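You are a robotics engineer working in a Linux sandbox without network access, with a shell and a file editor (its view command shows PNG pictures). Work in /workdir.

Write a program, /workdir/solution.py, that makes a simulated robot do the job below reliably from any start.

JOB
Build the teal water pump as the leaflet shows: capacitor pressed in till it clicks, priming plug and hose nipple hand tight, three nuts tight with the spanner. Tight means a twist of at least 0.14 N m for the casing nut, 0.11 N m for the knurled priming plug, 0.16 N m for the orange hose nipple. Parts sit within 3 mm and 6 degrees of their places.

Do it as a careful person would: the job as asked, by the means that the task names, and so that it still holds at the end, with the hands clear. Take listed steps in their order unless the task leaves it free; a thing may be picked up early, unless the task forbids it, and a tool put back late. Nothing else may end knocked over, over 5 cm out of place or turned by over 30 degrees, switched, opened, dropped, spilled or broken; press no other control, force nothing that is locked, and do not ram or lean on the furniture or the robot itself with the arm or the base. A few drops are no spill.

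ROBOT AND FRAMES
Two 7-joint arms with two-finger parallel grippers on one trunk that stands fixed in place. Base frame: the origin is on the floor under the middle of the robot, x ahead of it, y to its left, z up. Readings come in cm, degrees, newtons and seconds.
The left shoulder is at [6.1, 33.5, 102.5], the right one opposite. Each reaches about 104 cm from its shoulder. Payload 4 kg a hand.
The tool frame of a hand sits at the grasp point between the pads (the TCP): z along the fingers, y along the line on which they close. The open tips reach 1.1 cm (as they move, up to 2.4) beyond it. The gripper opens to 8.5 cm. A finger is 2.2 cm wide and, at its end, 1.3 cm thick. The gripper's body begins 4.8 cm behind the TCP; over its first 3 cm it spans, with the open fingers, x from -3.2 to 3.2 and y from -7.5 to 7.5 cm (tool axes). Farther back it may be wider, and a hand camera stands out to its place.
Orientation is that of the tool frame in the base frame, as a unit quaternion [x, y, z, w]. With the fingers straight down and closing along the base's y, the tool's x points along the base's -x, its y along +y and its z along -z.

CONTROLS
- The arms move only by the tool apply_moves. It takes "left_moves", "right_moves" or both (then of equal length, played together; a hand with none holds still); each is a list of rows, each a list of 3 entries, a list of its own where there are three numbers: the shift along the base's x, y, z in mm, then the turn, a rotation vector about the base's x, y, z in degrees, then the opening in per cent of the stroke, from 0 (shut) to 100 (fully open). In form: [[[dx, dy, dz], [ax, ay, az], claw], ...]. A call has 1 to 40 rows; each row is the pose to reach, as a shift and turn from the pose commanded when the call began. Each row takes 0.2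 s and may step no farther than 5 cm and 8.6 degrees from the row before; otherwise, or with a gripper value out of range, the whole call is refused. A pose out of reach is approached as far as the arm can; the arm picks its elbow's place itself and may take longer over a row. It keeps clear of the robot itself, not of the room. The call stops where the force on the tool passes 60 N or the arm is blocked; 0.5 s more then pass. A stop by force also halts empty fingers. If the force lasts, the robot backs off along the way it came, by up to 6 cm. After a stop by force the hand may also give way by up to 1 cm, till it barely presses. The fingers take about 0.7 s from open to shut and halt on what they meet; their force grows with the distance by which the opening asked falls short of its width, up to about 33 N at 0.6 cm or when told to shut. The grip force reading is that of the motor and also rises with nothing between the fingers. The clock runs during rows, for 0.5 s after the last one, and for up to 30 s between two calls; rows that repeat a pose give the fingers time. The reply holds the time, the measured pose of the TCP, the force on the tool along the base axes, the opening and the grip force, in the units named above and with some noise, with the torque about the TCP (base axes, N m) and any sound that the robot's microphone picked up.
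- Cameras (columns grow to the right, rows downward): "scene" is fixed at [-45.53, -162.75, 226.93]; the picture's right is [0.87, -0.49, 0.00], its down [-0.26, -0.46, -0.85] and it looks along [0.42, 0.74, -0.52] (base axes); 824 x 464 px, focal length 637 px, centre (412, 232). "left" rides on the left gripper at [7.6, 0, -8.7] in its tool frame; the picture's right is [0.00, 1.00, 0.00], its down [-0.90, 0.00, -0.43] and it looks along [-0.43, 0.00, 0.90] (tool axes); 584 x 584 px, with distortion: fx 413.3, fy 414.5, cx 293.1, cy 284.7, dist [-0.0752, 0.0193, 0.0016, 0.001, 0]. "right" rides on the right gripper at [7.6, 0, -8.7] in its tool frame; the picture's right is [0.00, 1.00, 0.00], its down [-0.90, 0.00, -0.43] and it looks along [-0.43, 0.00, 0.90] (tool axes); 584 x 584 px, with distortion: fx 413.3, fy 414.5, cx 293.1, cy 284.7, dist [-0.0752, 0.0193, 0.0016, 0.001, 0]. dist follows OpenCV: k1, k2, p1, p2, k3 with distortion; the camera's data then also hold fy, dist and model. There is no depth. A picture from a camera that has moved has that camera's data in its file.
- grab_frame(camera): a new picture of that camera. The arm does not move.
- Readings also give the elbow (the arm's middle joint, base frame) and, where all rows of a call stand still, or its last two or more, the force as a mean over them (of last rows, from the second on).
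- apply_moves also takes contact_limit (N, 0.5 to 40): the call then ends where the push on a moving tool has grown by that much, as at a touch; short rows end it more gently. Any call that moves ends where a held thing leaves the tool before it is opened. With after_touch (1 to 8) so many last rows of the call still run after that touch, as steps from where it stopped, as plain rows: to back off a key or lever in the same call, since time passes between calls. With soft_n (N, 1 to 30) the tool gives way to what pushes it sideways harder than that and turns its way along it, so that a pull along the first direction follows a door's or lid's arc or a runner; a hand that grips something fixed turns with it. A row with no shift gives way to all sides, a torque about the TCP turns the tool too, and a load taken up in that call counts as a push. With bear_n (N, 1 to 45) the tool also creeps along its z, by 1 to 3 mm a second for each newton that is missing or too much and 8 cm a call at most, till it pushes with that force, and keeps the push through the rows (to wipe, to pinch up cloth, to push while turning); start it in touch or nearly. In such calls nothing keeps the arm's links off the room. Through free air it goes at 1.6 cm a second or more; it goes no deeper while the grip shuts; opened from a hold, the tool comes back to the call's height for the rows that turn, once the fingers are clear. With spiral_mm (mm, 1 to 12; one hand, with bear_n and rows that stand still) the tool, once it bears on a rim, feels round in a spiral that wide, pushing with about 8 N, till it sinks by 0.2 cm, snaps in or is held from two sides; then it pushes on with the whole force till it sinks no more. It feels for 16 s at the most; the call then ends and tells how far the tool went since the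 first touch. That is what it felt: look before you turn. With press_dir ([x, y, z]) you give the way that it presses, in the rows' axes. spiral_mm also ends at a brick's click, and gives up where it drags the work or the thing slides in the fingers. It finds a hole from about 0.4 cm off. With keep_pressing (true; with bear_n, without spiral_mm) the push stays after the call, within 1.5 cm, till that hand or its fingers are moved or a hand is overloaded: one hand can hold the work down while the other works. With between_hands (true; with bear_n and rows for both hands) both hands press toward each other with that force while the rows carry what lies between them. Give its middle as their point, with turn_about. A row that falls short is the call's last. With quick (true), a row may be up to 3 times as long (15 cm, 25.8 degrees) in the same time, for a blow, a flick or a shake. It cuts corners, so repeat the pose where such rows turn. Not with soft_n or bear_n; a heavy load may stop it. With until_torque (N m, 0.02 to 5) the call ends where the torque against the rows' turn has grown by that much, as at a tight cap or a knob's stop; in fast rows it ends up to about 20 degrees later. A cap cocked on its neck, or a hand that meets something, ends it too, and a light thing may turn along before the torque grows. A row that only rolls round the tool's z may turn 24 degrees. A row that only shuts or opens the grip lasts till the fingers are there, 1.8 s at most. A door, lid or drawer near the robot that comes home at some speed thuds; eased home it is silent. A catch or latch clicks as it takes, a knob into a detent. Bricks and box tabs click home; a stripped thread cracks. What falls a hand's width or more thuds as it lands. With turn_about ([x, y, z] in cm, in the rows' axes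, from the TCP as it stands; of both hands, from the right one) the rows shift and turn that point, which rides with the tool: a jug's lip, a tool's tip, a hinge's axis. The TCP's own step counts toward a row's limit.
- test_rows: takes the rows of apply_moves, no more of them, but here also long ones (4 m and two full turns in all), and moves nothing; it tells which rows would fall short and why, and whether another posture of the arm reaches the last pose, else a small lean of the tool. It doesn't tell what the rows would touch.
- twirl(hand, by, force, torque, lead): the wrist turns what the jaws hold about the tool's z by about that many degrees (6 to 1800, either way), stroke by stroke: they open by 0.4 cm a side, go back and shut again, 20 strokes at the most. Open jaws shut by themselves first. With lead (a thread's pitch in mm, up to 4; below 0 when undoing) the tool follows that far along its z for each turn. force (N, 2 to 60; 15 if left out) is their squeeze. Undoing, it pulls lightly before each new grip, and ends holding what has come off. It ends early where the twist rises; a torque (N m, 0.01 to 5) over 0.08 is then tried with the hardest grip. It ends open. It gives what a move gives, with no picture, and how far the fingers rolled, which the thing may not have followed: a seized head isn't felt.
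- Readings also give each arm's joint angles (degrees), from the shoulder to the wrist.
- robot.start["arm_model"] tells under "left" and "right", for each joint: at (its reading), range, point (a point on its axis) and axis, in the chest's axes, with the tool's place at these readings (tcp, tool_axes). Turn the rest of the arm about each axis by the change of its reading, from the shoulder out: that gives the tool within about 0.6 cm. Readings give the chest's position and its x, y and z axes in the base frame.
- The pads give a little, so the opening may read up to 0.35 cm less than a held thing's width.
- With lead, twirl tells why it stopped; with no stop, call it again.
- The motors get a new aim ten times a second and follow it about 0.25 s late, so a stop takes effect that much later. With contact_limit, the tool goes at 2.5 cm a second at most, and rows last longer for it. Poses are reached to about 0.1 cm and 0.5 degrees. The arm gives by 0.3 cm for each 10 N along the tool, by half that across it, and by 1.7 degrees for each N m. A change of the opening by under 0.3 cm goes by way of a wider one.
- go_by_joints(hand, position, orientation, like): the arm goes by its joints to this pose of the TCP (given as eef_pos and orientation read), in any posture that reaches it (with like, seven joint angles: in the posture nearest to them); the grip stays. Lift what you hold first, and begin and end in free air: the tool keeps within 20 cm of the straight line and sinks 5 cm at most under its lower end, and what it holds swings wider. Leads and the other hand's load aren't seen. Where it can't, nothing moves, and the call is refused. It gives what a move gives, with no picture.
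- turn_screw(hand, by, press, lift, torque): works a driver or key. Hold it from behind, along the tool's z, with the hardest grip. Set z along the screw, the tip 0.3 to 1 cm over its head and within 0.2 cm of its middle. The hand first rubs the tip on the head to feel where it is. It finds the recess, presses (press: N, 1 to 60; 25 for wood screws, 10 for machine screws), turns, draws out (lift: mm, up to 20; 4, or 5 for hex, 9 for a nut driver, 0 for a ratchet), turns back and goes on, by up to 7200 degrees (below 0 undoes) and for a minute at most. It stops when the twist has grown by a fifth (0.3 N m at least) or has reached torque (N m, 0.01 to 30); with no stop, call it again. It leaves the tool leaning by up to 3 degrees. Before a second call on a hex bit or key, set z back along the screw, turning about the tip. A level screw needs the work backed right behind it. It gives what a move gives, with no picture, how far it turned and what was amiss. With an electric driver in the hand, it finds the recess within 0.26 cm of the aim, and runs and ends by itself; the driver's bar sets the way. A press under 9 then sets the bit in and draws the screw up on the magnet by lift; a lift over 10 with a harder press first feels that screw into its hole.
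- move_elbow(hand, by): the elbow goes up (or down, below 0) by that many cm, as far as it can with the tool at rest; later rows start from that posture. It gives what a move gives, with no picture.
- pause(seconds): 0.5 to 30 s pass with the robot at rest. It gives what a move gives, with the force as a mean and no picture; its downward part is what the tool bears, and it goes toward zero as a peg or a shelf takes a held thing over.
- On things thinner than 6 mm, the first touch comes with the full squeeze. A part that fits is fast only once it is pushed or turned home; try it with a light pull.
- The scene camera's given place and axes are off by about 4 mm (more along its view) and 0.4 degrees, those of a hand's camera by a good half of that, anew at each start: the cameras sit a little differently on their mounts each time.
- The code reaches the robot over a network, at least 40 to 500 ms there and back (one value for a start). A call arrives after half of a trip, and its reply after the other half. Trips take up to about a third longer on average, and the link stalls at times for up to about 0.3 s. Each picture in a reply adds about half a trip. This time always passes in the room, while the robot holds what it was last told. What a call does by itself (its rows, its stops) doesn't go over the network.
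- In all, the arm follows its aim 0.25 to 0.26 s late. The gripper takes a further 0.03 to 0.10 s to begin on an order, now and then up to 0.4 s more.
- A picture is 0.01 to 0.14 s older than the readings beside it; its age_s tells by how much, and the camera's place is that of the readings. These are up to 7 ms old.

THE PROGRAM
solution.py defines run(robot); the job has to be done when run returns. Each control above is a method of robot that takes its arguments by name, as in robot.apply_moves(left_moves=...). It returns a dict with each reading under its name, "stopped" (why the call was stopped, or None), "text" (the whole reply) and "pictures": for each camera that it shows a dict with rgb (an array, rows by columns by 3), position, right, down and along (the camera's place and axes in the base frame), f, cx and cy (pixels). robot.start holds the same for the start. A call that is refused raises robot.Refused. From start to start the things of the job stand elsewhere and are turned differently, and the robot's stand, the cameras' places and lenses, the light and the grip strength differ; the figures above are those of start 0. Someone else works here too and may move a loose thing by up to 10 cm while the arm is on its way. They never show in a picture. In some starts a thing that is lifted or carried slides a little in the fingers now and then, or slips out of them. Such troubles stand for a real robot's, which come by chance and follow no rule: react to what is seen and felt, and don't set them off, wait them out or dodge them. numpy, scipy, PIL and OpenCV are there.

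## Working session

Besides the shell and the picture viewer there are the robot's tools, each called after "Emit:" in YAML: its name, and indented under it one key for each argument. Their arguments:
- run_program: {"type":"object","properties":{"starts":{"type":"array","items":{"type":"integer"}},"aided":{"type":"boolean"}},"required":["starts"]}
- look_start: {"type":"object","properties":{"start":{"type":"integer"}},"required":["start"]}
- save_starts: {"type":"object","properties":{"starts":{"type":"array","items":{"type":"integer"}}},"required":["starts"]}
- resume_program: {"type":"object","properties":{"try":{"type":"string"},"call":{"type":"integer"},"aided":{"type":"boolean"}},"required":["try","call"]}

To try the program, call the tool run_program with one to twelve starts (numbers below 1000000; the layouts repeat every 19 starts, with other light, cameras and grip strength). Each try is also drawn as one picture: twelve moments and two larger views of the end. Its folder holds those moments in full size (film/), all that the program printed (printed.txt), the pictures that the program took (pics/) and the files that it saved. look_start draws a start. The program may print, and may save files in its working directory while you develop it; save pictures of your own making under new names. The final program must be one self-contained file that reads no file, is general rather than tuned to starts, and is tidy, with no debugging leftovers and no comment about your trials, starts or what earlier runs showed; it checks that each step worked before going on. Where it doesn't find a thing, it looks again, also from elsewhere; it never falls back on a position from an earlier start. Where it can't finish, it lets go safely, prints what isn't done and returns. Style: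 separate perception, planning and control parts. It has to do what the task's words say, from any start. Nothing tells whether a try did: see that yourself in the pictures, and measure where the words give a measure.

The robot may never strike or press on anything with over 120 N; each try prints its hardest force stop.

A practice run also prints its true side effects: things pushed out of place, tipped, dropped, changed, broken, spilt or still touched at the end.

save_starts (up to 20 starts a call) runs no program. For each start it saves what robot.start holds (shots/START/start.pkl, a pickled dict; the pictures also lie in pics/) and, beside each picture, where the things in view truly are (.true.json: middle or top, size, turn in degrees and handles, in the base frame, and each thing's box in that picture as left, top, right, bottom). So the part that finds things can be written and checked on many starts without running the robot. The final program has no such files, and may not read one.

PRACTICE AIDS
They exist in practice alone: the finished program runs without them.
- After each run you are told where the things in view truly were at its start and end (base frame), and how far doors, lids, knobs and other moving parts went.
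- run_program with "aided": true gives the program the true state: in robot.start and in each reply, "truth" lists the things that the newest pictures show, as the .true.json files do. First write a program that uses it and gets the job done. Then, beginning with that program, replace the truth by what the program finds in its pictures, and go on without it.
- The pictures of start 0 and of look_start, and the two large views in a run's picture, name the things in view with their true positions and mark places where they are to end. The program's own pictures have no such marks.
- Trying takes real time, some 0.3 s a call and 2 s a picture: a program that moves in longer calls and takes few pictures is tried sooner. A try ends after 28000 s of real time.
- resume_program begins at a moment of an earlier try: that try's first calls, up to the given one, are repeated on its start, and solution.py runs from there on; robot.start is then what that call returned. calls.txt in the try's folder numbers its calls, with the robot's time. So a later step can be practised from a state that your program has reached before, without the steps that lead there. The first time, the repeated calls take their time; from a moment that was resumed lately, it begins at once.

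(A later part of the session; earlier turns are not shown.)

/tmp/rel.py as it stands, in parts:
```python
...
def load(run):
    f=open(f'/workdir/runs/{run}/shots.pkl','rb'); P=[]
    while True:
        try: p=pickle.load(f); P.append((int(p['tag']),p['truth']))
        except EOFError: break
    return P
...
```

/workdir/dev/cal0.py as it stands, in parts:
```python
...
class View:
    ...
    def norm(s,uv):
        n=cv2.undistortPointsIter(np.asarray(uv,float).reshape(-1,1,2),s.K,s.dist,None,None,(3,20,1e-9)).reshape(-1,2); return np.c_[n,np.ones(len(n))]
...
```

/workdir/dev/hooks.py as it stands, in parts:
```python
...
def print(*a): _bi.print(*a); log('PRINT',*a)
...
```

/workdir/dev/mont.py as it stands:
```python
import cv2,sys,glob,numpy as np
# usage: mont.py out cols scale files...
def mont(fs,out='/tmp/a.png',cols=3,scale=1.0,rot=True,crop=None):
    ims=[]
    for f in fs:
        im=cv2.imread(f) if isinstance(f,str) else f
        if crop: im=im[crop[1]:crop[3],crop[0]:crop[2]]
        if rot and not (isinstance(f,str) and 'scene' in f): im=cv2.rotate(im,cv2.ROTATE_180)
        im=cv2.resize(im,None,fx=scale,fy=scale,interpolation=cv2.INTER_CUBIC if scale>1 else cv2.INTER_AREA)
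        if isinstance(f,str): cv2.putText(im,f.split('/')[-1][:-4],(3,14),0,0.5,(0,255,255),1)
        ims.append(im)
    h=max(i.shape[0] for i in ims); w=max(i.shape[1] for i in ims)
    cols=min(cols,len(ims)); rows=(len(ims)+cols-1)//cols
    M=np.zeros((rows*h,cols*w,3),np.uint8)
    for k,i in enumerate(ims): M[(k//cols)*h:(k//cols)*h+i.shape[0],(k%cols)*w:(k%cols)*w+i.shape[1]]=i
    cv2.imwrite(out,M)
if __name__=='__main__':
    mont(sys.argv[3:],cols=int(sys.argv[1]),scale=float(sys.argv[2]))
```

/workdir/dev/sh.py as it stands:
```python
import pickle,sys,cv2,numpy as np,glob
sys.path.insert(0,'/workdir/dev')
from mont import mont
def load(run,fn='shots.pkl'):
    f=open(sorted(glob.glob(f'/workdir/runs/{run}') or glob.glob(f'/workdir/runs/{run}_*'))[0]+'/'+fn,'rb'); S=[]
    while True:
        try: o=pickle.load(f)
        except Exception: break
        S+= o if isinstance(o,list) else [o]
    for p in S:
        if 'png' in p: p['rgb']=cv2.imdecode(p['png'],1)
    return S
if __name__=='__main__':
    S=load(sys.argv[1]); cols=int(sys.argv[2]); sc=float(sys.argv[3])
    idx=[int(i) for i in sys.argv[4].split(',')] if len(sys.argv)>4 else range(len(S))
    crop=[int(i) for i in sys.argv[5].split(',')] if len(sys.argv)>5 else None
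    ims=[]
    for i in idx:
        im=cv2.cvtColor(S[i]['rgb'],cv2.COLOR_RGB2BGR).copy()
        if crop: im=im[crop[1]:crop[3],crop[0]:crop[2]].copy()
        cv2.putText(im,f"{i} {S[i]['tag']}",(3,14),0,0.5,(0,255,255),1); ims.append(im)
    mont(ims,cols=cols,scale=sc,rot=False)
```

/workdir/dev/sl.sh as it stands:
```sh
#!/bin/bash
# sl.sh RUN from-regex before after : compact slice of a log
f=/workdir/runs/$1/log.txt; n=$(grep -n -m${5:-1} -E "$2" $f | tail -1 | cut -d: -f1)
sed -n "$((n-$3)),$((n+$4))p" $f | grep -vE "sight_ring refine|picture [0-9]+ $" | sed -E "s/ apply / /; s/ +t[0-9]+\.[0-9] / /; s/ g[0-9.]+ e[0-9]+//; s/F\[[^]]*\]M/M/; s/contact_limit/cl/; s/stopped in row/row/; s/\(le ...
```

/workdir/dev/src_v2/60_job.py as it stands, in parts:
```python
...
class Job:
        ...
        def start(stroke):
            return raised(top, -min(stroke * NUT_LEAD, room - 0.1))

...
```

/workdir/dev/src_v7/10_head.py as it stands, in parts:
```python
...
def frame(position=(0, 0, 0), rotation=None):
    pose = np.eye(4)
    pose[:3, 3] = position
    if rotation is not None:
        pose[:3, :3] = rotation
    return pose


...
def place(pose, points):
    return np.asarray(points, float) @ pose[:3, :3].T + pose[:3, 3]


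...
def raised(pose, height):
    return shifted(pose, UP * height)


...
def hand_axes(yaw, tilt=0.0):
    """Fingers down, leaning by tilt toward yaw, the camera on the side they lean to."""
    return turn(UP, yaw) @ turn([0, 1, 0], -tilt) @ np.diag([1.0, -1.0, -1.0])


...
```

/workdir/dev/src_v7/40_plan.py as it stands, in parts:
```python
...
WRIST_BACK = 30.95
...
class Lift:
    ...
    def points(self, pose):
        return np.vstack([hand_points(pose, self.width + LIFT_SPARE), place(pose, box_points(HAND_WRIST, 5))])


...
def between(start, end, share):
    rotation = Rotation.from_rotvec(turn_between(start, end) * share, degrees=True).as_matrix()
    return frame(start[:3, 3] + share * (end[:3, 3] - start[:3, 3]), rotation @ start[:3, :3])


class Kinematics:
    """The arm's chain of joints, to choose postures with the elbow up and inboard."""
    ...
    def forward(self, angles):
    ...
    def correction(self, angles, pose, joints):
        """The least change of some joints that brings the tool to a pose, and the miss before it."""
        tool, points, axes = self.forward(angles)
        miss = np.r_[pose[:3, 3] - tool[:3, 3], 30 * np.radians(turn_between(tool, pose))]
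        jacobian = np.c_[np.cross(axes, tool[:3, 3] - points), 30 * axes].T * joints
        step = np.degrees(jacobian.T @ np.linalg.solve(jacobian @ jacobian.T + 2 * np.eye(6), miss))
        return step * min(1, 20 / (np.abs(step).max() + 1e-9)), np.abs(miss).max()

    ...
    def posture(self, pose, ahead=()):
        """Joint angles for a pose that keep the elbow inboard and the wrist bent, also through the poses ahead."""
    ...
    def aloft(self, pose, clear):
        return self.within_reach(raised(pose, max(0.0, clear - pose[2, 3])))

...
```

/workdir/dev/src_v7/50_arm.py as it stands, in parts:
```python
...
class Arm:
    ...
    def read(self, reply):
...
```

```bash
cd /workdir; W=210 dev/sl.sh 033_start45 "STEP 10 running" 0 130
```

```text
STEP 10 running down nut 2 call 382 real 1675 cpu 85
    fetch choose_grasp (np.float64(4.250013514953622), 0.0)
#383 [2] [0.0,0.0,0.0] r0.0 c27 -> [72.89,30.01,94.24] y-63.9 l0.3 M[-0.33,-0.38,-0.18] T[-0.02,0.0,0.0] w2.37 head pan,tilt: [15.6,40.1]
#384 [1] [0.0,-0.1,27.6] r0.3 c27 -> [72.96,30.07,96.92] y-63.9 l0.4 F[0.1,0.7,-1.9] T[0.03,-0.03,-0.01] w2.37 head pan,tilt: [15.6,40.1]
#385 go_by -> [61.37,8.12,97.02] y4.4 l0.1 F[-0.9,0.4,0.2] T[0.0,0.03,-0.01] w2.37 head pan,tilt: [15.6,40.1]
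#386 [31] [0.0,0.0,-150.8] r0.0 c27 {'cl': 12} -> [61.29,8.13,81.84] y4.4 l0.2 F[0.5,-0.1,-0.3] T[0.01,0.0,0.03] w2.37 head pan,tilt: [15.6,40.1]
#387 pause -> [61.3,8.16,81.91] y4.4 l0.1 M[0.21,-0.04,0.1] T[-0.02,0.01,-0.01] w2.37 head pan,tilt: [15.6,40.1]
#388 picture 61 T housing [69.6,36.9,81.4] y-155.0 t0; rotor [70.2,35.6,83.7] y-147.0 t0; bearing [70.2,35.6,85.7] y-157.0 t0; shield [70.6,34.8,86.1] y-154.0 t0; seal [70.2,35.6,88.1] y-153.0 t0; impeller [70.
    spot detect nut (61.38,8.12,75.32) y4.8 l0.0 s0.75 | (60.95,9.15,75.32) y32.3 l0.0 s0.07
#389 [6] [0.5,-0.2,-27.0] r0.5 c27 {'cl': 6} -> [61.34,8.08,79.2] y4.9 l0.2 F[-0.2,0.0,0.5] T[0.02,-0.01,0.04] w2.37 head pan,tilt: [15.6,40.1]
#390 [6] [0.0,0.0,-13.5] r0.0 c27 {'cl': 5} -> [61.39,8.15,77.81] y4.9 l0.2 F[0.0,0.3,0.2] T[-0.01,-0.01,0.0] w2.37 head pan,tilt: [15.6,40.1]
#391 [4] [0.0,0.0,0.0] r0.0 c27 -> [61.41,8.15,77.85] y4.9 l0.0 M[-0.03,0.24,-0.33] T[-0.02,0.01,-0.03] w2.37 head pan,tilt: [15.6,40.1]
#392 [2] [0.0,0.0,0.0] r0.0 c0 -> [61.41,8.15,77.85] y4.9 l0.0 M[0.25,-0.04,-0.24] T[-0.04,0.03,-0.04] w1.25 head pan,tilt: [15.6,40.1]
#393 [3] [0.0,0.0,30.0] r0.0 c0 -> [61.38,8.16,80.9] y4.9 l0.0 F[-0.6,0.5,-0.4] T[0.01,0.01,0.0] w1.25 head pan,tilt: [15.6,40.1]
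#394 pause -> [61.38,8.17,80.84] y4.9 l0.0 M[0.23,0.0,-0.11] T[0.01,-0.01,-0.01] w1.25 head pan,tilt: [15.6,40.1]
#395 picture 62 T nut [61.4,8.2,78.5] y-85.0 t1
    check_hold in_hand nut (61.36,8.18,78.29) y4.0 l0.5 change p[ 0.01  0.04 -0.02] r[-0.1 -0.5 -0.8] s0.55
#396 [6] [-0.0,0.5,161.3] r0.1 c0 -> [61.36,8.2,96.97] y4.9 l0.2 F[1.3,0.1,-1.3] T[0.02,0.05,0.01] w1.25 head pan,tilt: [15.6,40.1]
#397 go_by -> [59.09,35.66,103.81] y-0.0 l25.5 F[-0.2,0.7,0.3] T[0.03,0.02,-0.03] w1.25 head pan,tilt: [15.6,40.1]
#398 pause -> [59.1,35.62,103.77] y-0.2 l25.5 M[0.04,-0.02,-0.09] T[0.0,-0.01,-0.01] w1.25 head pan,tilt: [15.6,40.1]
#399 picture 63 T nut [72.6,30.6,87.9] y-154.0 t0; nut [60.1,35.6,101.5] y-90.0 t25
    find_pump detect pump (70.09,35.66,74.12) y55.3 l0.0 s0.44 | (66.48,31.24,74.12) y-42.3 l0.0 s0.05
    find_pump refine (70.08,35.66,74.12) y-64.7 l0.0 d[-0. -0.  0.] dy-0.0 s0.51
#400 go_by -> [64.78,37.7,103.59] y15.2 l18.7 F[-1.5,0.0,-1.6] T[0.0,-0.07,0.01] w0.0 head pan,tilt: [15.6,40.1] | heard: thud | stopped : the held thing left the tool; CMD=MEAS
PRINT running down nut 2: it slipped out of the fingers
#401 go_by -> [67.45,37.35,98.75] y-32.4 l25.3 F[-1.2,-0.8,0.4] T[-0.01,-0.03,0.01] w0.0 head pan,tilt: [15.6,40.1] | heard: thud,thud,thud
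#402 [2] [0.0,0.0,0.0] r0.0 c100 -> [67.46,37.36,98.75] y-32.4 l25.3 M[-0.02,-0.03,0.02] T[-0.01,0.02,-0.01] w8.53 head pan,tilt: [15.6,40.1]
#403 pause -> [67.46,37.36,98.75] y-32.4 l25.3 M[-0.13,-0.16,-0.01] T[-0.03,-0.01,-0.03] w8.53 head pan,tilt: [15.6,40.1]
    overview refine (70.11,35.67,74.12) y-64.8 l0.0 d[0.02 0.01 0.  ] dy-0.1 s0.52
    nut_shows detect nut 
#405 [2] [0.0,0.0,0.0] r0.0 c100 -> [67.46,37.36,98.75] y-32.4 l25.3 M[-0.13,0.24,-0.32] T[-0.01,0.01,0.02] w8.53 head pan,tilt: [15.6,40.1]
#406 go_by -> [51.05,42.03,99.06] y0.0 l25.3 F[0.6,1.2,-0.3] T[0.0,0.0,-0.01] w8.53 head pan,tilt: [15.6,40.1]
#407 pause -> [51.08,42.02,99.03] y0.0 l25.2 M[0.01,0.29,-0.06] T[0.01,-0.01,-0.02] w8.53 head pan,tilt: [15.6,40.1]
#409 go_by -> [67.1,44.06,98.97] y0.0 l25.1 F[-0.3,-0.4,-0.8] T[-0.01,-0.03,0.02] w8.53 head pan,tilt: [15.6,40.1]
#410 pause -> [67.07,44.03,99.02] y0.0 l25.2 M[0.02,-0.1,-0.02] T[-0.02,0.01,0.01] w8.53 head pan,tilt: [15.6,40.1]
#412 go_by -> [65.07,13.95,99.05] y0.1 l24.8 F[-0.1,-0.4,-0.5] T[0.01,-0.01,0.01] w8.53 head pan,tilt: [15.6,40.1]
#413 pause -> [65.08,13.99,99.05] y0.1 l24.8 M[0.11,-0.24,0.12] T[0.01,0.03,0.02] w8.53 head pan,tilt: [15.6,40.1]
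#415 go_by -> [49.06,14.04,97.76] y0.1 l25.1 F[0.3,-0.1,-0.2] T[-0.01,0.01,0.02] w8.53 head pan,tilt: [15.6,40.1]
#416 [6] [0.0,0.0,-26.9] r0.0 c100 {'cl': 12} -> [49.05,14.03,94.97] y0.2 l25.1 F[0.6,0.0,-0.7] T[0.03,-0.02,0.0] w8.53 head pan,tilt: [15.6,40.1]
#417 pause -> [49.06,14.02,95.01] y0.2 l25.1 M[0.13,-0.1,0.05] T[0.01,0.0,-0.01] w8.53 head pan,tilt: [15.6,40.1]
    leads detect nut (71.23,12.22,74.12) y-18.6 l0.0 s0.21 | (47.67,31.47,74.12) y7.0 l0.0 s0.16
    leads detect nut (54.60,6.79,75.32) y9.6 l0.0 s0.24 | (55.21,3.90,75.32) y-7.7 l0.0 s0.23
    leads novelties [[69.8, 1.9], [72.7, 2.2], [61.3, 36.8], [61.6, 35.3], [60.2, 32.9], [61.6, 34.4], [68.6, 42.5], [46.0, 17.0], [59.9, 54.4], [78.4, 46.0]]
#419 [1] [0.1,0.2,26.9] r0.2 c100 -> [48.98,14.09,97.77] y0.1 l25.1 F[0.3,-0.2,0.4] T[0.01,0.0,-0.04] w8.53 head pan,tilt: [15.6,40.1]
#420 go_by -> [66.76,0.83,97.71] y-0.2 l25.4 F[-0.1,0.2,0.8] T[0.02,0.01,0.0] w8.53 head pan,tilt: [15.6,40.1]
#421 [36] [0.0,0.0,-175.0] r0.0 c100 {'cl': 12} -> [66.74,0.84,80.17] y-0.2 l25.5 F[-0.3,-0.6,-0.8] T[-0.02,0.0,0.01] w8.53 head pan,tilt: [15.6,40.1]
#422 pause -> [66.76,0.83,80.22] y-0.2 l25.5 M[0.33,-0.08,0.06] T[-0.01,0.01,0.02] w8.53 head pan,tilt: [15.6,40.1]
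#424 [6] [0.4,-0.2,175.0] r0.2 c100 -> [66.74,0.86,97.72] y-0.2 l25.5 F[1.1,-0.1,0.3] T[-0.01,0.01,0.0] w8.53 head pan,tilt: [15.6,40.1]
#425 go_by -> [61.3,-0.06,97.76] y-0.2 l25.7 F[-0.4,-0.2,0.2] T[0.01,0.0,0.0] w8.53 head pan,tilt: [15.6,40.1]
#426 [36] [0.0,0.0,-175.0] r0.0 c100 {'cl': 12} -> [61.33,-0.05,80.15] y-0.2 l25.5 F[-0.7,0.8,-0.1] T[0.02,-0.01,0.0] w8.53 head pan,tilt: [15.6,40.1]
#427 pause -> [61.34,-0.05,80.22] y-0.2 l25.5 M[-0.19,0.03,-0.32] T[0.01,0.0,-0.01] w8.53 head pan,tilt: [15.6,40.1]
#428 picture 70 T lead [62.4,-13.2,74.2] yNone tNone
#429 [6] [0.2,0.2,175.0] r0.2 c100 -> [61.26,-0.1,97.71] y-0.2 l25.4 F[0.0,-0.4,-1.0] T[0.0,-0.01,0.01] w8.53 head pan,tilt: [15.6,40.1]
#430 go_by -> [72.11,-0.14,97.69] y-0.1 l25.3 F[0.4,-0.3,-0.5] T[0.02,0.01,0.03] w8.53 head pan,tilt: [15.6,40.1]
#431 [36] [0.0,0.0,-175.0] r0.0 c100 {'cl': 12} -> [72.11,-0.11,80.13] y-0.1 l25.4 F[-0.3,0.0,0.3] T[-0.05,0.04,0.01] w8.53 head pan,tilt: [15.6,40.1]
#432 pause -> [72.12,-0.13,80.17] y0.0 l25.4 M[0.2,0.21,0.01] T[0.01,-0.01,0.01] w8.53 head pan,tilt: [15.6,40.1]
#433 picture 71 T plug [75.5,-11.2,74.6] y-90.0 t90
    search study nut at [69.8  1.9 74.1] -> (70.72,1.86,73.87) y8.1 l84.6 axis b98 mid [70.67  2.18 73.9 ] s0.38
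#434 [6] [0.2,0.2,175.0] r0.1 c100 -> [72.06,-0.14,97.59] y0.0 l25.3 F[-0.6,-1.1,-0.4] T[0.03,-0.06,-0.02] w8.53 head pan,tilt: [15.6,40.1]
#435 go_by -> [69.62,1.17,97.72] y-0.1 l25.5 F[0.8,0.4,0.0] T[0.0,0.01,0.01] w8.53 head pan,tilt: [15.6,40.1]
#436 [36] [0.0,0.0,-175.0] r0.0 c100 {'cl': 12} -> [69.69,1.1,80.28] y0.0 l25.4 F[-0.5,-0.2,0.9] T[-0.02,0.02,0.01] w8.53 head pan,tilt: [15.6,40.1]
#437 pause -> [69.69,1.11,80.26] y0.0 l25.4 M[-0.17,0.14,-0.35] T[0.02,0.03,-0.04] w8.53 head pan,tilt: [15.6,40.1]
#439 [6] [0.4,-0.4,175.0] r0.1 c100 -> [69.61,1.1,97.67] y0.0 l25.3 F[-0.6,0.2,-0.8] T[-0.03,-0.04,-0.01] w8.53 head pan,tilt: [15.6,40.1]
#440 go_by -> [64.36,-0.21,97.73] y-0.1 l25.7 F[0.2,-0.1,0.4] T[-0.01,-0.02,0.0] w8.53 head pan,tilt: [15.6,40.1]
#441 [36] [0.0,0.0,-175.0] r0.0 c100 {'cl': 12} -> [64.33,-0.16,80.22] y-0.1 l25.4 F[0.5,-0.2,-0.6] T[0.0,-0.01,0.01] w8.53 head pan,tilt: [15.6,40.1]
#442 pause -> [64.34,-0.17,80.27] y0.0 l25.4 M[0.21,-0.15,-0.03] T[0.02,0.01,-0.03] w8.53 head pan,tilt: [15.6,40.1]
#444 [6] [-0.1,0.5,175.0] r0.1 c100 -> [64.45,-0.15,97.7] y-0.1 l25.3 F[-0.4,-0.7,-0.2] T[0.0,0.02,-0.03] w8.53 head pan,tilt: [15.6,40.1]
#445 go_by -> [75.06,0.62,97.62] y0.3 l25.5 F[0.5,1.1,-0.1] T[-0.03,-0.02,-0.02] w8.53 head pan,tilt: [15.6,40.1]
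#446 [36] [0.0,0.0,-175.0] r0.0 c100 {'cl': 12} -> [75.11,0.64,80.15] y0.2 l25.5 F[-0.1,-0.3,0.6] T[0.01,-0.01,0.0] w8.53 head pan,tilt: [15.6,40.1]
#447 pause -> [75.11,0.63,80.15] y0.3 l25.5 M[-0.18,0.0,0.04] T[-0.01,-0.04,-0.03] w8.53 head pan,tilt: [15.6,40.1]
    search study nut at [72.7  2.2 74.1] -> (73.93,1.30,76.60) y1.3 l88.2 axis b-89 mid [73.94  0.98 76.61] s0.20
#449 [6] [0.1,0.2,175.0] r0.3 c100 -> [75.11,0.61,97.67] y0.2 l25.4 F[-0.6,0.1,-1.1] T[0.01,-0.04,0.02] w8.53 head pan,tilt: [15.6,40.1]
#450 go_by -> [57.17,36.98,97.74] y0.2 l25.4 F[-0.2,-0.7,0.4] T[-0.02,0.0,0.01] w8.53 head pan,tilt: [15.6,40.1]
#451 [34] [0.0,0.0,-165.0] r0.0 c100 {'cl': 12} -> [57.11,36.94,81.16] y0.2 l25.3 F[0.2,-0.4,-0.4] T[0.01,0.0,-0.01] w8.53 head pan,tilt: [15.6,40.1]
#452 pause -> [57.13,36.91,81.2] y0.2 l25.4 M[0.0,-0.05,0.14] T[0.0,-0.01,0.01] w8.53 head pan,tilt: [15.6,40.1]
#454 [6] [-0.5,-0.2,165.0] r0.2 c100 -> [57.11,36.94,97.72] y0.2 l25.4 F[0.2,0.3,0.6] T[0.06,-0.01,0.0] w8.53 head pan,tilt: [15.6,40.1]
#455 go_by -> [56.93,42.44,97.77] y0.2 l25.4 F[0.4,0.7,1.3] T[0.02,-0.01,0.04] w8.53 head pan,tilt: [15.6,40.1]
#456 [36] [0.0,0.0,-175.0] r0.0 c100 {'cl': 12} -> [56.86,42.34,80.2] y0.2 l25.3 F[-0.5,0.0,-0.1] T[0.05,0.01,0.03] w8.53 head pan,tilt: [15.6,40.1]
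#457 pause -> [56.9,42.34,80.25] y0.2 l25.4 M[0.2,0.07,0.24] T[0.03,0.0,0.01] w8.53 head pan,tilt: [15.6,40.1]
#459 [6] [-0.1,-0.6,175.0] r0.2 c100 -> [56.93,42.35,97.73] y0.2 l25.4 F[0.0,0.5,-0.7] T[0.02,0.02,0.0] w8.53 head pan,tilt: [15.6,40.1]
#460 go_by -> [55.52,31.65,97.7] y0.2 l25.4 F[-0.4,0.7,0.5] T[0.01,0.01,-0.02] w8.53 head pan,tilt: [15.6,40.1]
#461 [36] [0.0,0.0,-175.0] r0.0 c100 {'cl': 12} -> [55.52,31.7,80.25] y0.2 l25.4 F[0.2,-0.4,0.0] T[0.01,0.02,-0.01] w8.53 head pan,tilt: [15.6,40.1]
#462 pause -> [55.53,31.72,80.25] y0.2 l25.4 M[0.17,-0.12,0.19] T[-0.02,0.0,-0.01] w8.53 head pan,tilt: [15.6,40.1]
    search study nut at [61.3 36.8 74.1] -> (61.23,35.84,74.55) y91.2 l82.7 axis b1 mid [61.55 35.85 74.59] s0.45
#464 [6] [-0.1,0.2,175.0] r0.2 c100 -> [55.52,31.83,97.64] y0.2 l25.4 F[0.4,0.1,-0.1] T[0.02,-0.04,0.01] w8.53 head pan,tilt: [15.6,40.1]
#465 go_by -> [53.3,36.85,98.37] y1.6 l21.8 F[0.4,-0.2,0.4] T[0.01,0.07,0.04] w8.53 head pan,tilt: [15.6,40.1]
#466 go_by -> [51.07,42.03,99.05] y0.1 l25.0 F[0.2,0.2,-0.3] T[0.01,0.0,-0.01] w8.53 head pan,tilt: [15.6,40.1]
#467 pause -> [51.08,42.01,99.03] y0.1 l24.8 M[0.16,-0.22,0.24] T[0.0,-0.02,0.03] w8.53 head pan,tilt: [15.6,40.1]
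#469 go_by -> [67.13,44.02,98.98] y0.1 l24.8 F[0.3,0.5,0.7] T[0.02,0.0,-0.02] w8.53 head pan,tilt: [15.6,40.1]
#470 pause -> [67.09,44.03,99.04] y0.1 l25.0 M[0.14,-0.13,0.05] T[-0.01,0.01,0.01] w8.53 head pan,tilt: [15.6,40.1]
#472 go_by -> [65.13,13.98,99.04] y-0.2 l25.1 F[0.0,0.0,1.0] T[-0.01,-0.01,0.05] w8.53 head pan,tilt: [15.6,40.1]
#473 pause -> [65.04,13.98,99.06] y-0.2 l25.1 M[-0.06,-0.23,0.01] T[-0.04,-0.03,0.0] w8.53 head pan,tilt: [15.6,40.1]
#475 go_by -> [48.99,14.0,97.72] y-0.2 l25.0 F[-0.5,-0.5,0.4] T[-0.03,-0.01,0.04] w8.53 head pan,tilt: [15.6,40.1]
#476 [6] [0.0,0.0,-26.9] r0.0 c100 {'cl': 12} -> [48.99,13.99,95.06] y-0.2 l24.8 F[-0.6,0.5,-0.4] T[0.0,0.0,-0.01] w8.53 head pan,tilt: [15.6,40.1]
#477 pause -> [48.98,13.99,95.08] y-0.2 l24.8 M[0.04,-0.01,0.21] T[0.01,0.04,0.01] w8.53 head pan,tilt: [15.6,40.1]
    turn_over choose_lift [61.55 35.85 76.79] yaw 1 tilt 0 w1.3 set 62 cost 1
    turn_over choose_spot (70.06,49.00,75.68) y0.0 l118.0
#479 [2] [0.0,0.0,0.0] r0.0 c33 -> [48.98,13.99,95.08] y-0.2 l24.8 M[0.07,0.05,0.11] T[0.02,-0.03,-0.01] w2.89 head pan,tilt: [15.6,40.1]
#480 [2] [-0.7,-0.1,38.4] r0.2 c33 -> [48.91,13.97,98.92] y-0.2 l24.8 F[0.0,-0.3,-0.5] T[0.0,0.01,0.01] w2.89 head pan,tilt: [15.6,40.1]
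#481 go_by -> [61.54,35.82,98.86] y1.5 l0.1 F[0.3,-0.9,-0.8] T[-0.03,0.01,-0.02] w2.89 head pan,tilt: [15.6,40.1]
#482 [37] [0.0,0.0,-180.8] r0.0 c33 {'cl': 12} -> [61.95,35.86,84.12] y1.5 l2.3 F[-0.7,-0.1,1.0] T[0.03,-0.17,-0.02] w2.89 head pan,tilt: [15.6,40.1] | row 34 : the force on the tool changed by as much as was a
PRINT running down nut 2: the hand met something on its way
#483 [8] [0.0,0.0,40.0] r0.0 c33 {'cl': 8} -> [61.9,35.88,88.12] y1.5 l2.3 F[-0.5,-0.2,0.1] T[0.02,0.0,0.0] w2.89 head pan,tilt: [15.6,40.1]
#484 [4] [3.5,0.3,96.0] r2.3 c33 -> [62.22,35.95,97.8] y1.5 l4.5 F[0.4,-0.8,-1.0] T[-0.03,-0.02,-0.02] w2.89 head pan,tilt: [15.6,40.1]
#485 go_by -> [67.46,37.35,98.82] y-32.6 l25.6 F[0.3,0.3,0.0] T[-0.02,0.0,0.01] w2.89 head pan,tilt: [15.6,40.1]
#486 [2] [0.0,0.0,0.0] r0.0 c100 -> [67.46,37.35,98.82] y-32.6 l25.6 M[0.04,-0.12,0.06] T[0.04,-0.04,0.01] w8.54 head pan,tilt: [15.6,40.1]
#487 pause -> [67.46,37.35,98.82] y-32.6 l25.6 M[-0.15,-0.26,0.1] T[-0.02,-0.02,0.0] w8.54 head pan,tilt: [15.6,40.1]
    overview refine (70.12,35.66,74.12) y-64.7 l0.0 d[ 0.01 -0.01  0.  ] dy0.1 s0.50
    nut_shows detect nut 
#489 [2] [0.0,0.0,0.0] r0.0 c100 -> [67.46,37.35,98.82] y-32.6 l25.6 M[-0.12,0.27,-0.25] T[0.02,0.0,-0.01] w8.54 head pan,tilt: [15.6,40.1]
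#490 go_by -> [57.46,35.88,97.72] y-0.1 l25.5 F[-0.9,-0.1,0.4] T[0.0,0.01,-0.01] w8.54 head pan,tilt: [15.6,40.1]
#491 [34] [0.0,0.0,-165.0] r0.0 c100 {'cl': 12} -> [57.41,35.87,81.19] y-0.1 l25.4 F[0.1,-0.3,0.5] T[-0.03,-0.01,0.0] w8.54 head pan,tilt: [15.6,40.1]
#492 pause -> [57.4,35.87,81.21] y-0.1 l25.5 M[0.1,-0.11,0.1] T[-0.01,-0.01,0.02] w8.54 head pan,tilt: [15.6,40.1]
```

```bash
cd /workdir; python3 - <<'E'
from PIL import Image
a=Image.open('runs/033_start36/film/08_550s.png'); print(a.size)
import glob
print(sorted(glob.glob('runs/033_start36/pics/*'))[100:112])
E
python3 - <<'E'
import pickle
d=pickle.load(open('/workdir/runs/033_start36/shots.pkl','rb'))
print(type(d), len(d))
x=d[52] if isinstance(d,(list,dict)) else None
print(type(x), x.keys() if hasattr(x,'keys') else [type(k) for k in x])
E
grep -n "def log_call\|e{\|elbow" dev/hooks.py | head
```

```text
(640, 400)
['runs/033_start36/pics/317_left.json', 'runs/033_start36/pics/317_left.png', 'runs/033_start36/pics/323_left.json', 'runs/033_start36/pics/323_left.png', 'runs/033_start36/pics/332_left.json', 'runs/033_start36/pics/332_left.png', 'runs/033_start36/pics/337_left.json', 'runs/033_start36/pics/337_left.png', 'runs/033_start36/pics/346_left.json', 'runs/033_start36/pics/346_left.png', 'runs/033_start36/pics/351_left.json', 'runs/033_start36/pics/351_left.png']
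<class 'dict'> 18
38:                log(f"#{DEV['n']} {name[:5]} {cmd} {o or ''} t{r['t']} -> {r['left_eef_pos']} y{bearing_of(R[:,0]):.1f} l{np.degrees(np.arccos(np.clip(-R[2,2],-1,1))):.1f} F{r['left_force']}{'M'+str(r['left_mean force']) if 'left_mean force' in r else ''} T{r['left_wrist_torque']} w{r['left_width']} g{r['left_grip_force']} e{r['left_elbow'][1]:.0f} {extra}".replace(', ',','))Traceback (most recent call last):
  File "<stdin>", line 4, in <module>
KeyError: 52
```

View /workdir/runs/033_start36/film/08_550s.png

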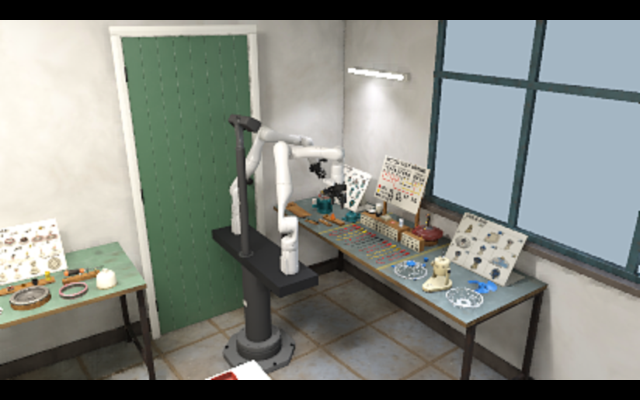

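```bash
cd /workdir; cat dev/pt.py | head -40; head -5 runs/033_start36/log.txt | cut -c1-300; python3 - <<'E'
exec(open('dev/pt.py').read())
import pickle,glob
print(glob.glob('shots/36/*')[:5], glob.glob('shots/*')[:50])
E
cat runs/033_start36/pics/317_left.json | head -c 900
```

```text
# load the program's modules for offline use
import glob,sys,pickle,time
sys.path.insert(0,'/workdir/dev')
from mont import mont
from sh import load
exec(''.join(open(f).read() for f in sorted(glob.glob('/workdir/dev/src/*.py'))))
def mkview(p,mount=None):
    mount=p.get('mount',np.eye(4)) if mount is None else mount
    v=View(p,frame(p['tcp'],Rotation.from_quat(p['quat']).as_matrix()),p['width'],mount); v.tag=p.get('tag'); v.truth=p.get('truth'); return v
def overlay(v,items,scale=2,crop=None,mask=False):
    im=cv2.cvtColor(v.rgb,cv2.COLOR_RGB2BGR).copy()
    if mask: im[cv2.morphologyEx(v.clear,cv2.MORPH_GRADIENT,np.ones((2,2)))>0]=(255,0,255)
    im=cv2.resize(im,None,fx=scale,fy=scale,interpolation=cv2.INTER_CUBIC); allp=[]
    for o,pose in items:
        P,_=o.seen_from(place(inverse(pose),v.eye)); uv=(v.project(place(pose,P))+.5)*scale-.5; allp.append(uv)
        for u in uv: cv2.circle(im,tuple(np.round(u*4).astype(int)),4,(0,255,0),-1,cv2.LINE_AA,2)
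    if crop:
        c=(np.vstack(allp).min(0)+np.vstack(allp).max(0))/2; im=cv2.getRectSubPix(im,(crop,crop),(float(int(c[0])),float(int(c[1]))))
    return im
def fmt(p): return f"({p[0,3]:.2f},{p[1,3]:.2f},{p[2,3]:.2f}) yaw {yaw_of(p):.1f} lean {lean_of(p):.1f}"
NAMES={'teal pump housing':HOUSING,'pump rotor':ROTOR,'pump bearing':BEARING,'end shield':SHIELD,'red gasket':GASKET,'shaft seal':SEAL,'brass impeller':IMPELLER,'teal pump casing':CASING,'pump capacitor':CAPACITOR,'casing nut':NUT,'knurled priming plug':PLUG,'orange hose nipple':NIPPLE,'spanner':SPANNER}
OFF={'teal pump housing':(1.5,0),'end shield':(-0.95,0),'teal pump casing':(-0.8,0.95)}
def true_poses(v):
    out=[]
    for t in v.truth or []:
        p=NAMES.get(t['name'])
        if p is None or t.get('tilt',0)>4: continue
        yaw=t.get('yaw',-90)+90; c=np.array(t['centre'],float); o=OFF.get(t['name'],(0,0))
        if p is SPANNER: yaw-=90; o=(-7.65,0)
        out.append((p,upright(c+turn(UP,yaw)@[*o,0]-UP*(t['centre'][2]-t['foot_top_z'][0]),yaw)))
    return out
PRINT VARIANT B
STEP 0 finding the parts call 0 t0.0 real 0 cpu 1
#1 go_by   t6.3 -> [46.0,42.63,102.42] y180.0 l0.0 F[-0.2,0.4,-0.1] T[0.02,0.03,0.03] w8.54 g0.0 e29 
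#2 go_by   t16.0 -> [51.11,41.99,98.88] y0.2 l25.0 F[-0.3,-0.1,0.1] T[0.03,-0.01,-0.01] w8.54 g0.1 e34 
#4 picture 0 T housing [73.9,30.8,81.4] y-89.0 t0; rotor [85.6,45.0,82.3] y-96.0 t0; bearing [57.8,46.6,75.5] y-94.0 t0; shield [73.9,46.5,75.3] y-95.0 t0; gasket [58.4,55.8,76.1] y-94.0 t0; seal [57.4,40.6,75.7] y-94.0 t0; impeller [56.9,33.6,75.7] y-94.0 t0; casing [81.8,7.3,77.1] y-73.0 t0; capac
[] ['shots/3', 'shots/8', 'shots/5', 'shots/17', 'shots/9', 'shots/2', 'shots/11', 'shots/13', 'shots/6', 'shots/14', 'shots/7', 'shots/0', 'shots/10', 'shots/18', 'shots/15', 'shots/12', 'shots/16', 'shots/4', 'shots/1']
{"position": [73.92, 30.28, 107.49], "right": [0.0069, -1.0, -0.0028], "down": [-1.0, -0.0069, 0.0005], "along": [-0.0005, 0.0028, -1.0], "f": 413.3, "cx": 293.1, "cy": 284.7, "fy": 414.5, "dist": [-0.0752, 0.0193, 0.0016, 0.001, 0], "model": "radial", "age_s": 0.031}
```

```bash
cd /workdir; python3 - <<'E'
exec(open('dev/pt.py').read())
s=pickle.load(open('shots/17/start.pkl','rb'))
K=Kinematics(s['arm_model']['left'],np.array(s['chest position']))
print(s['chest position'],K.range.tolist(),K.shoulder)
for name,xy,yaw in (('36',(80.05,7.4),30.4),('42',(79.0,7.55),30.2),('39',(81.54,14.89),24.8)):
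    g=frame((*xy,81.2),hand_axes(yaw,22))
    al=K.aloft(raised(g,5.1),94.5); a=K.posture(al,[raised(g,5.1),g]); print(name,np.round(a,1))
    here=al
    for pose in (raised(g,5.1),g,raised(g,1.2),raised(g,3),K.aloft(raised(g,3),99.1)):
        for k in range(20): a=a+K.correction(a,between(here,pose,(k+1)/20),1)[0]
        here=pose; t,pts,_=K.forward(a)
        print('  ',np.round(pose[:3,3],1),np.round(a,1),'elbow',np.round(pts[3],1),'wrist',np.round(pts[5],1),round(np.linalg.norm(place(pose,[0,0,-WRIST_BACK])-K.shoulder),2))
print(np.linalg.norm(K.points[3]-K.points[1]),np.linalg.norm(K.points[5]-K.points[3]))
E
grep -h "chest position" runs/033_start36/*.txt | head -2; for s in 36 38 39 40 41 42 43 44 45 47; do awk '/STEP 8 /{f=1} f&&/\[0.0,0.0,30.0\]/{print; getline; getline; getline; getline; print; exit}' runs/033_start$s/log.txt | cut -c1-200; done
```

```text
[0.01, -0.03, 102.49] [[-175.0, 175.0], [-126.0, 126.0], [-175.0, 175.0], [2.0, 145.0], [-175.0, 175.0], [-117.0, 117.0], [-175.0, 175.0]] [  6.07  33.5  102.49]
36 [ 27.9  63.   10.   24.    9.   80.5 -55.2]
   [80.   7.4 86.3] [ 27.6  71.3  10.1  20.3   8.7  76.2 -57. ] elbow [ 41.6  15.  115.8] wrist [ 70.    1.6 115. ] 72.61
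   [80.   7.4 81.2] [ 28.   73.   10.3  25.9   9.   69.2 -58.8] elbow [ 41.8  14.5 114.7] wrist [ 70.1   1.5 109.9] 71.9
   [80.   7.4 82.4] [ 28.   72.5  10.2  24.9   8.9  70.6 -58.4] elbow [ 41.7  14.6 115.1] wrist [ 70.    1.5 111.1] 72.04
   [80.   7.4 84.2] [ 27.8  71.8  10.2  23.1   8.8  73.  -57.7] elbow [ 41.7  14.8 115.5] wrist [ 70.    1.5 112.9] 72.27
   [76.7  9.1 99.1] [ 27.8  59.6  10.   22.9   9.1  84.7 -53.9] elbow [ 38.4  16.5 123.7] wrist [ 66.6   3.3 127.8] 72.3
42 [ 28.2  62.9  10.   24.3   9.1  80.3 -55.3]
   [79.   7.6 86.3] [ 28.4  67.9  10.2  28.1   9.1  71.9 -57.7] elbow [ 40.6  14.9 118.2] wrist [ 69.    1.7 115. ] 71.58
   [79.   7.6 81.2] [ 28.8  70.2  10.4  32.5   9.3  65.5 -59.5] elbow [ 41.   14.4 116.6] wrist [ 69.    1.7 109.9] 70.87
   [79.   7.6 82.4] [ 28.7  69.5  10.3  31.7   9.3  66.9 -59.1] elbow [ 40.9  14.5 117.1] wrist [ 69.    1.7 111.1] 71.01
   [79.   7.6 84.2] [ 28.6  68.7  10.2  30.3   9.2  69.1 -58.5] elbow [ 40.7  14.7 117.7] wrist [ 69.    1.7 112.9] 71.25
   [76.5  8.8 99.1] [ 28.1  59.5  10.   23.3   9.2  84.5 -54. ] elbow [ 38.3  16.3 123.8] wrist [ 66.5   3.  127.8] 72.26
39 [ 21.2  62.9  10.   24.3   6.   76.8 -43.2]
   [81.5 14.9 86.3] [ 22.1  64.5  10.2  35.9   6.4  64.  -45.8] elbow [ 41.5  19.2 120.5] wrist [ 71.  10. 115.] 70.18
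   [81.5 14.9 81.2] [ 22.4  67.1  10.5  39.6   6.6  57.9 -47.2] elbow [ 42.1  18.7 118.7] wrist [ 71.   10.  109.9] 69.45
   [81.5 14.9 82.4] [ 22.3  66.4  10.4  38.9   6.6  59.2 -46.8] elbow [ 41.9  18.8 119.2] wrist [ 71.   10.  111.1] 69.59
   [81.5 14.9 84.2] [ 22.2  65.4  10.3  37.7   6.5  61.3 -46.3] elbow [ 41.7  19.  119.9] wrist [ 71.   10.  112.9] 69.84
   [80.2 15.4 99.1] [ 21.2  59.5  10.   23.1   6.   81.2 -42.2] elbow [ 40.1  20.4 123.7] wrist [ 69.7  10.5 127.8] 72.23
42.07323852521932 31.435083903180526
#316 apply [3] [0.0,0.0,30.0] r0.0 c0  t605.0 -> [79.6,7.51,82.36] y29.8 l21.4 F[-0.2,0.6,-6.4] T[0.01,0.06,0.01] w3.48 g36.1 e14 
#320 go_by   t615.8 -> [69.64,34.48,94.16] y-28.0 l21.5 F[0.3,1.6,-0.6] T[-0.13,-0.07,-0.04] w0.0 g28.7 e31 stopped (left hand): the held thing left the tool; the commanded pose is now the measured on
#374 apply [3] [0.0,0.0,30.0] r0.0 c0  t743.6 -> [79.01,15.5,84.03] y20.2 l21.7 F[-0.6,1.0,-7.8] T[0.03,0.02,-0.01] w3.59 g39.8 e19 
#378 go_by   t755.1 -> [61.67,41.34,99.93] y-33.1 l22.5 F[-0.2,-0.2,-8.2] T[0.07,0.02,0.0] w3.59 g39.9 e36 
#323 apply [3] [0.0,0.0,30.0] r0.0 c0  t682.0 -> [81.54,14.89,84.12] y24.8 l21.8 F[0.4,-1.0,-6.4] T[-0.01,0.05,0.0] w3.58 g33.5 e19 
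#327 go_by   t694.1 -> [61.79,41.95,99.83] y-35.8 l21.6 F[0.2,-0.8,-7.8] T[0.09,-0.01,-0.01] w3.58 g33.7 e36 
#317 apply [3] [0.0,0.0,30.0] r0.0 c0  t607.6 -> [78.97,11.56,84.26] y34.9 l21.9 F[1.0,-0.3,-7.2] T[-0.03,0.09,0.0] w3.48 g31.0 e16 
#321 go_by   t622.3 -> [63.47,42.82,99.86] y-47.5 l22.3 F[0.1,-1.1,-7.1] T[0.07,0.0,0.01] w3.48 g30.8 e36 
#743 apply [3] [0.0,0.0,30.0] r0.0 c0  t1628.3 -> [79.15,8.7,83.36] y30.0 l21.7 F[0.4,0.7,-7.7] T[-0.03,0.08,-0.02] w3.53 g41.0 e15 
#747 go_by   t1642.6 -> [63.03,43.37,99.85] y-44.8 l21.7 F[-0.9,-0.9,-7.8] T[0.05,0.02,-0.04] w3.53 g40.6 e36 
#336 apply [3] [0.0,0.0,30.0] r0.0 c0  t651.2 -> [79.0,7.55,84.2] y30.2 l21.7 F[0.9,0.0,-5.0] T[0.02,0.1,0.0] w3.53 g31.3 e15 
#340 go_by   t664.4 -> [62.96,43.7,99.83] y-46.8 l21.6 F[-0.8,-0.3,-7.2] T[0.06,-0.02,-0.01] w3.53 g31.7 e36 
#309 apply [3] [0.0,0.0,30.0] r0.0 c0  t707.2 -> [80.82,14.16,84.48] y29.9 l21.9 F[0.6,-0.1,-5.0] T[0.02,0.14,0.0] w3.57 g36.0 e18 
#313 go_by   t720.9 -> [62.73,42.68,99.87] y-43.0 l21.6 F[0.3,0.1,-7.0] T[0.1,0.01,-0.03] w3.57 g35.8 e34 
#353 apply [3] [0.0,0.0,30.0] r0.0 c0  t753.8 -> [79.14,9.67,84.31] y24.9 l21.9 F[0.6,-0.3,-7.1] T[0.01,0.08,0.03] w3.59 g41.3 e16 
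#357 go_by   t767.7 -> [62.59,42.6,100.1] y-42.5 l21.8 F[-0.5,-0.1,-7.9] T[0.08,-0.03,0.0] w3.59 g40.5 e34 
#313 apply [3] [0.0,0.0,30.0] r0.0 c0  t594.5 -> [79.69,15.43,84.23] y15.3 l21.8 F[-0.3,-0.3,-7.1] T[0.06,0.05,0.01] w3.6 g30.0 e20 head pan,tilt: [15.6,40.1]
#316 apply [5] [-0.3,0.1,149.9] r0.4 c0  t598.9 -> [79.73,15.42,99.13] y15.3 l21.8 F[-0.1,0.6,-6.9] T[0.04,0.1,0.0] w3.6 g30.3 e21 head pan,tilt: [15.6,40.1]
#331 apply [3] [0.0,0.0,30.0] r0.0 c0  t642.9 -> [78.8,13.91,84.18] y20.3 l21.7 F[-0.3,0.0,-7.9] T[0.04,0.08,0.0] w3.61 g43.7 e19 
#335 go_by   t655.7 -> [61.42,41.51,99.85] y-33.8 l21.9 F[0.8,-0.1,-8.5] T[0.08,0.0,0.0] w3.61 g43.5 e36 
```

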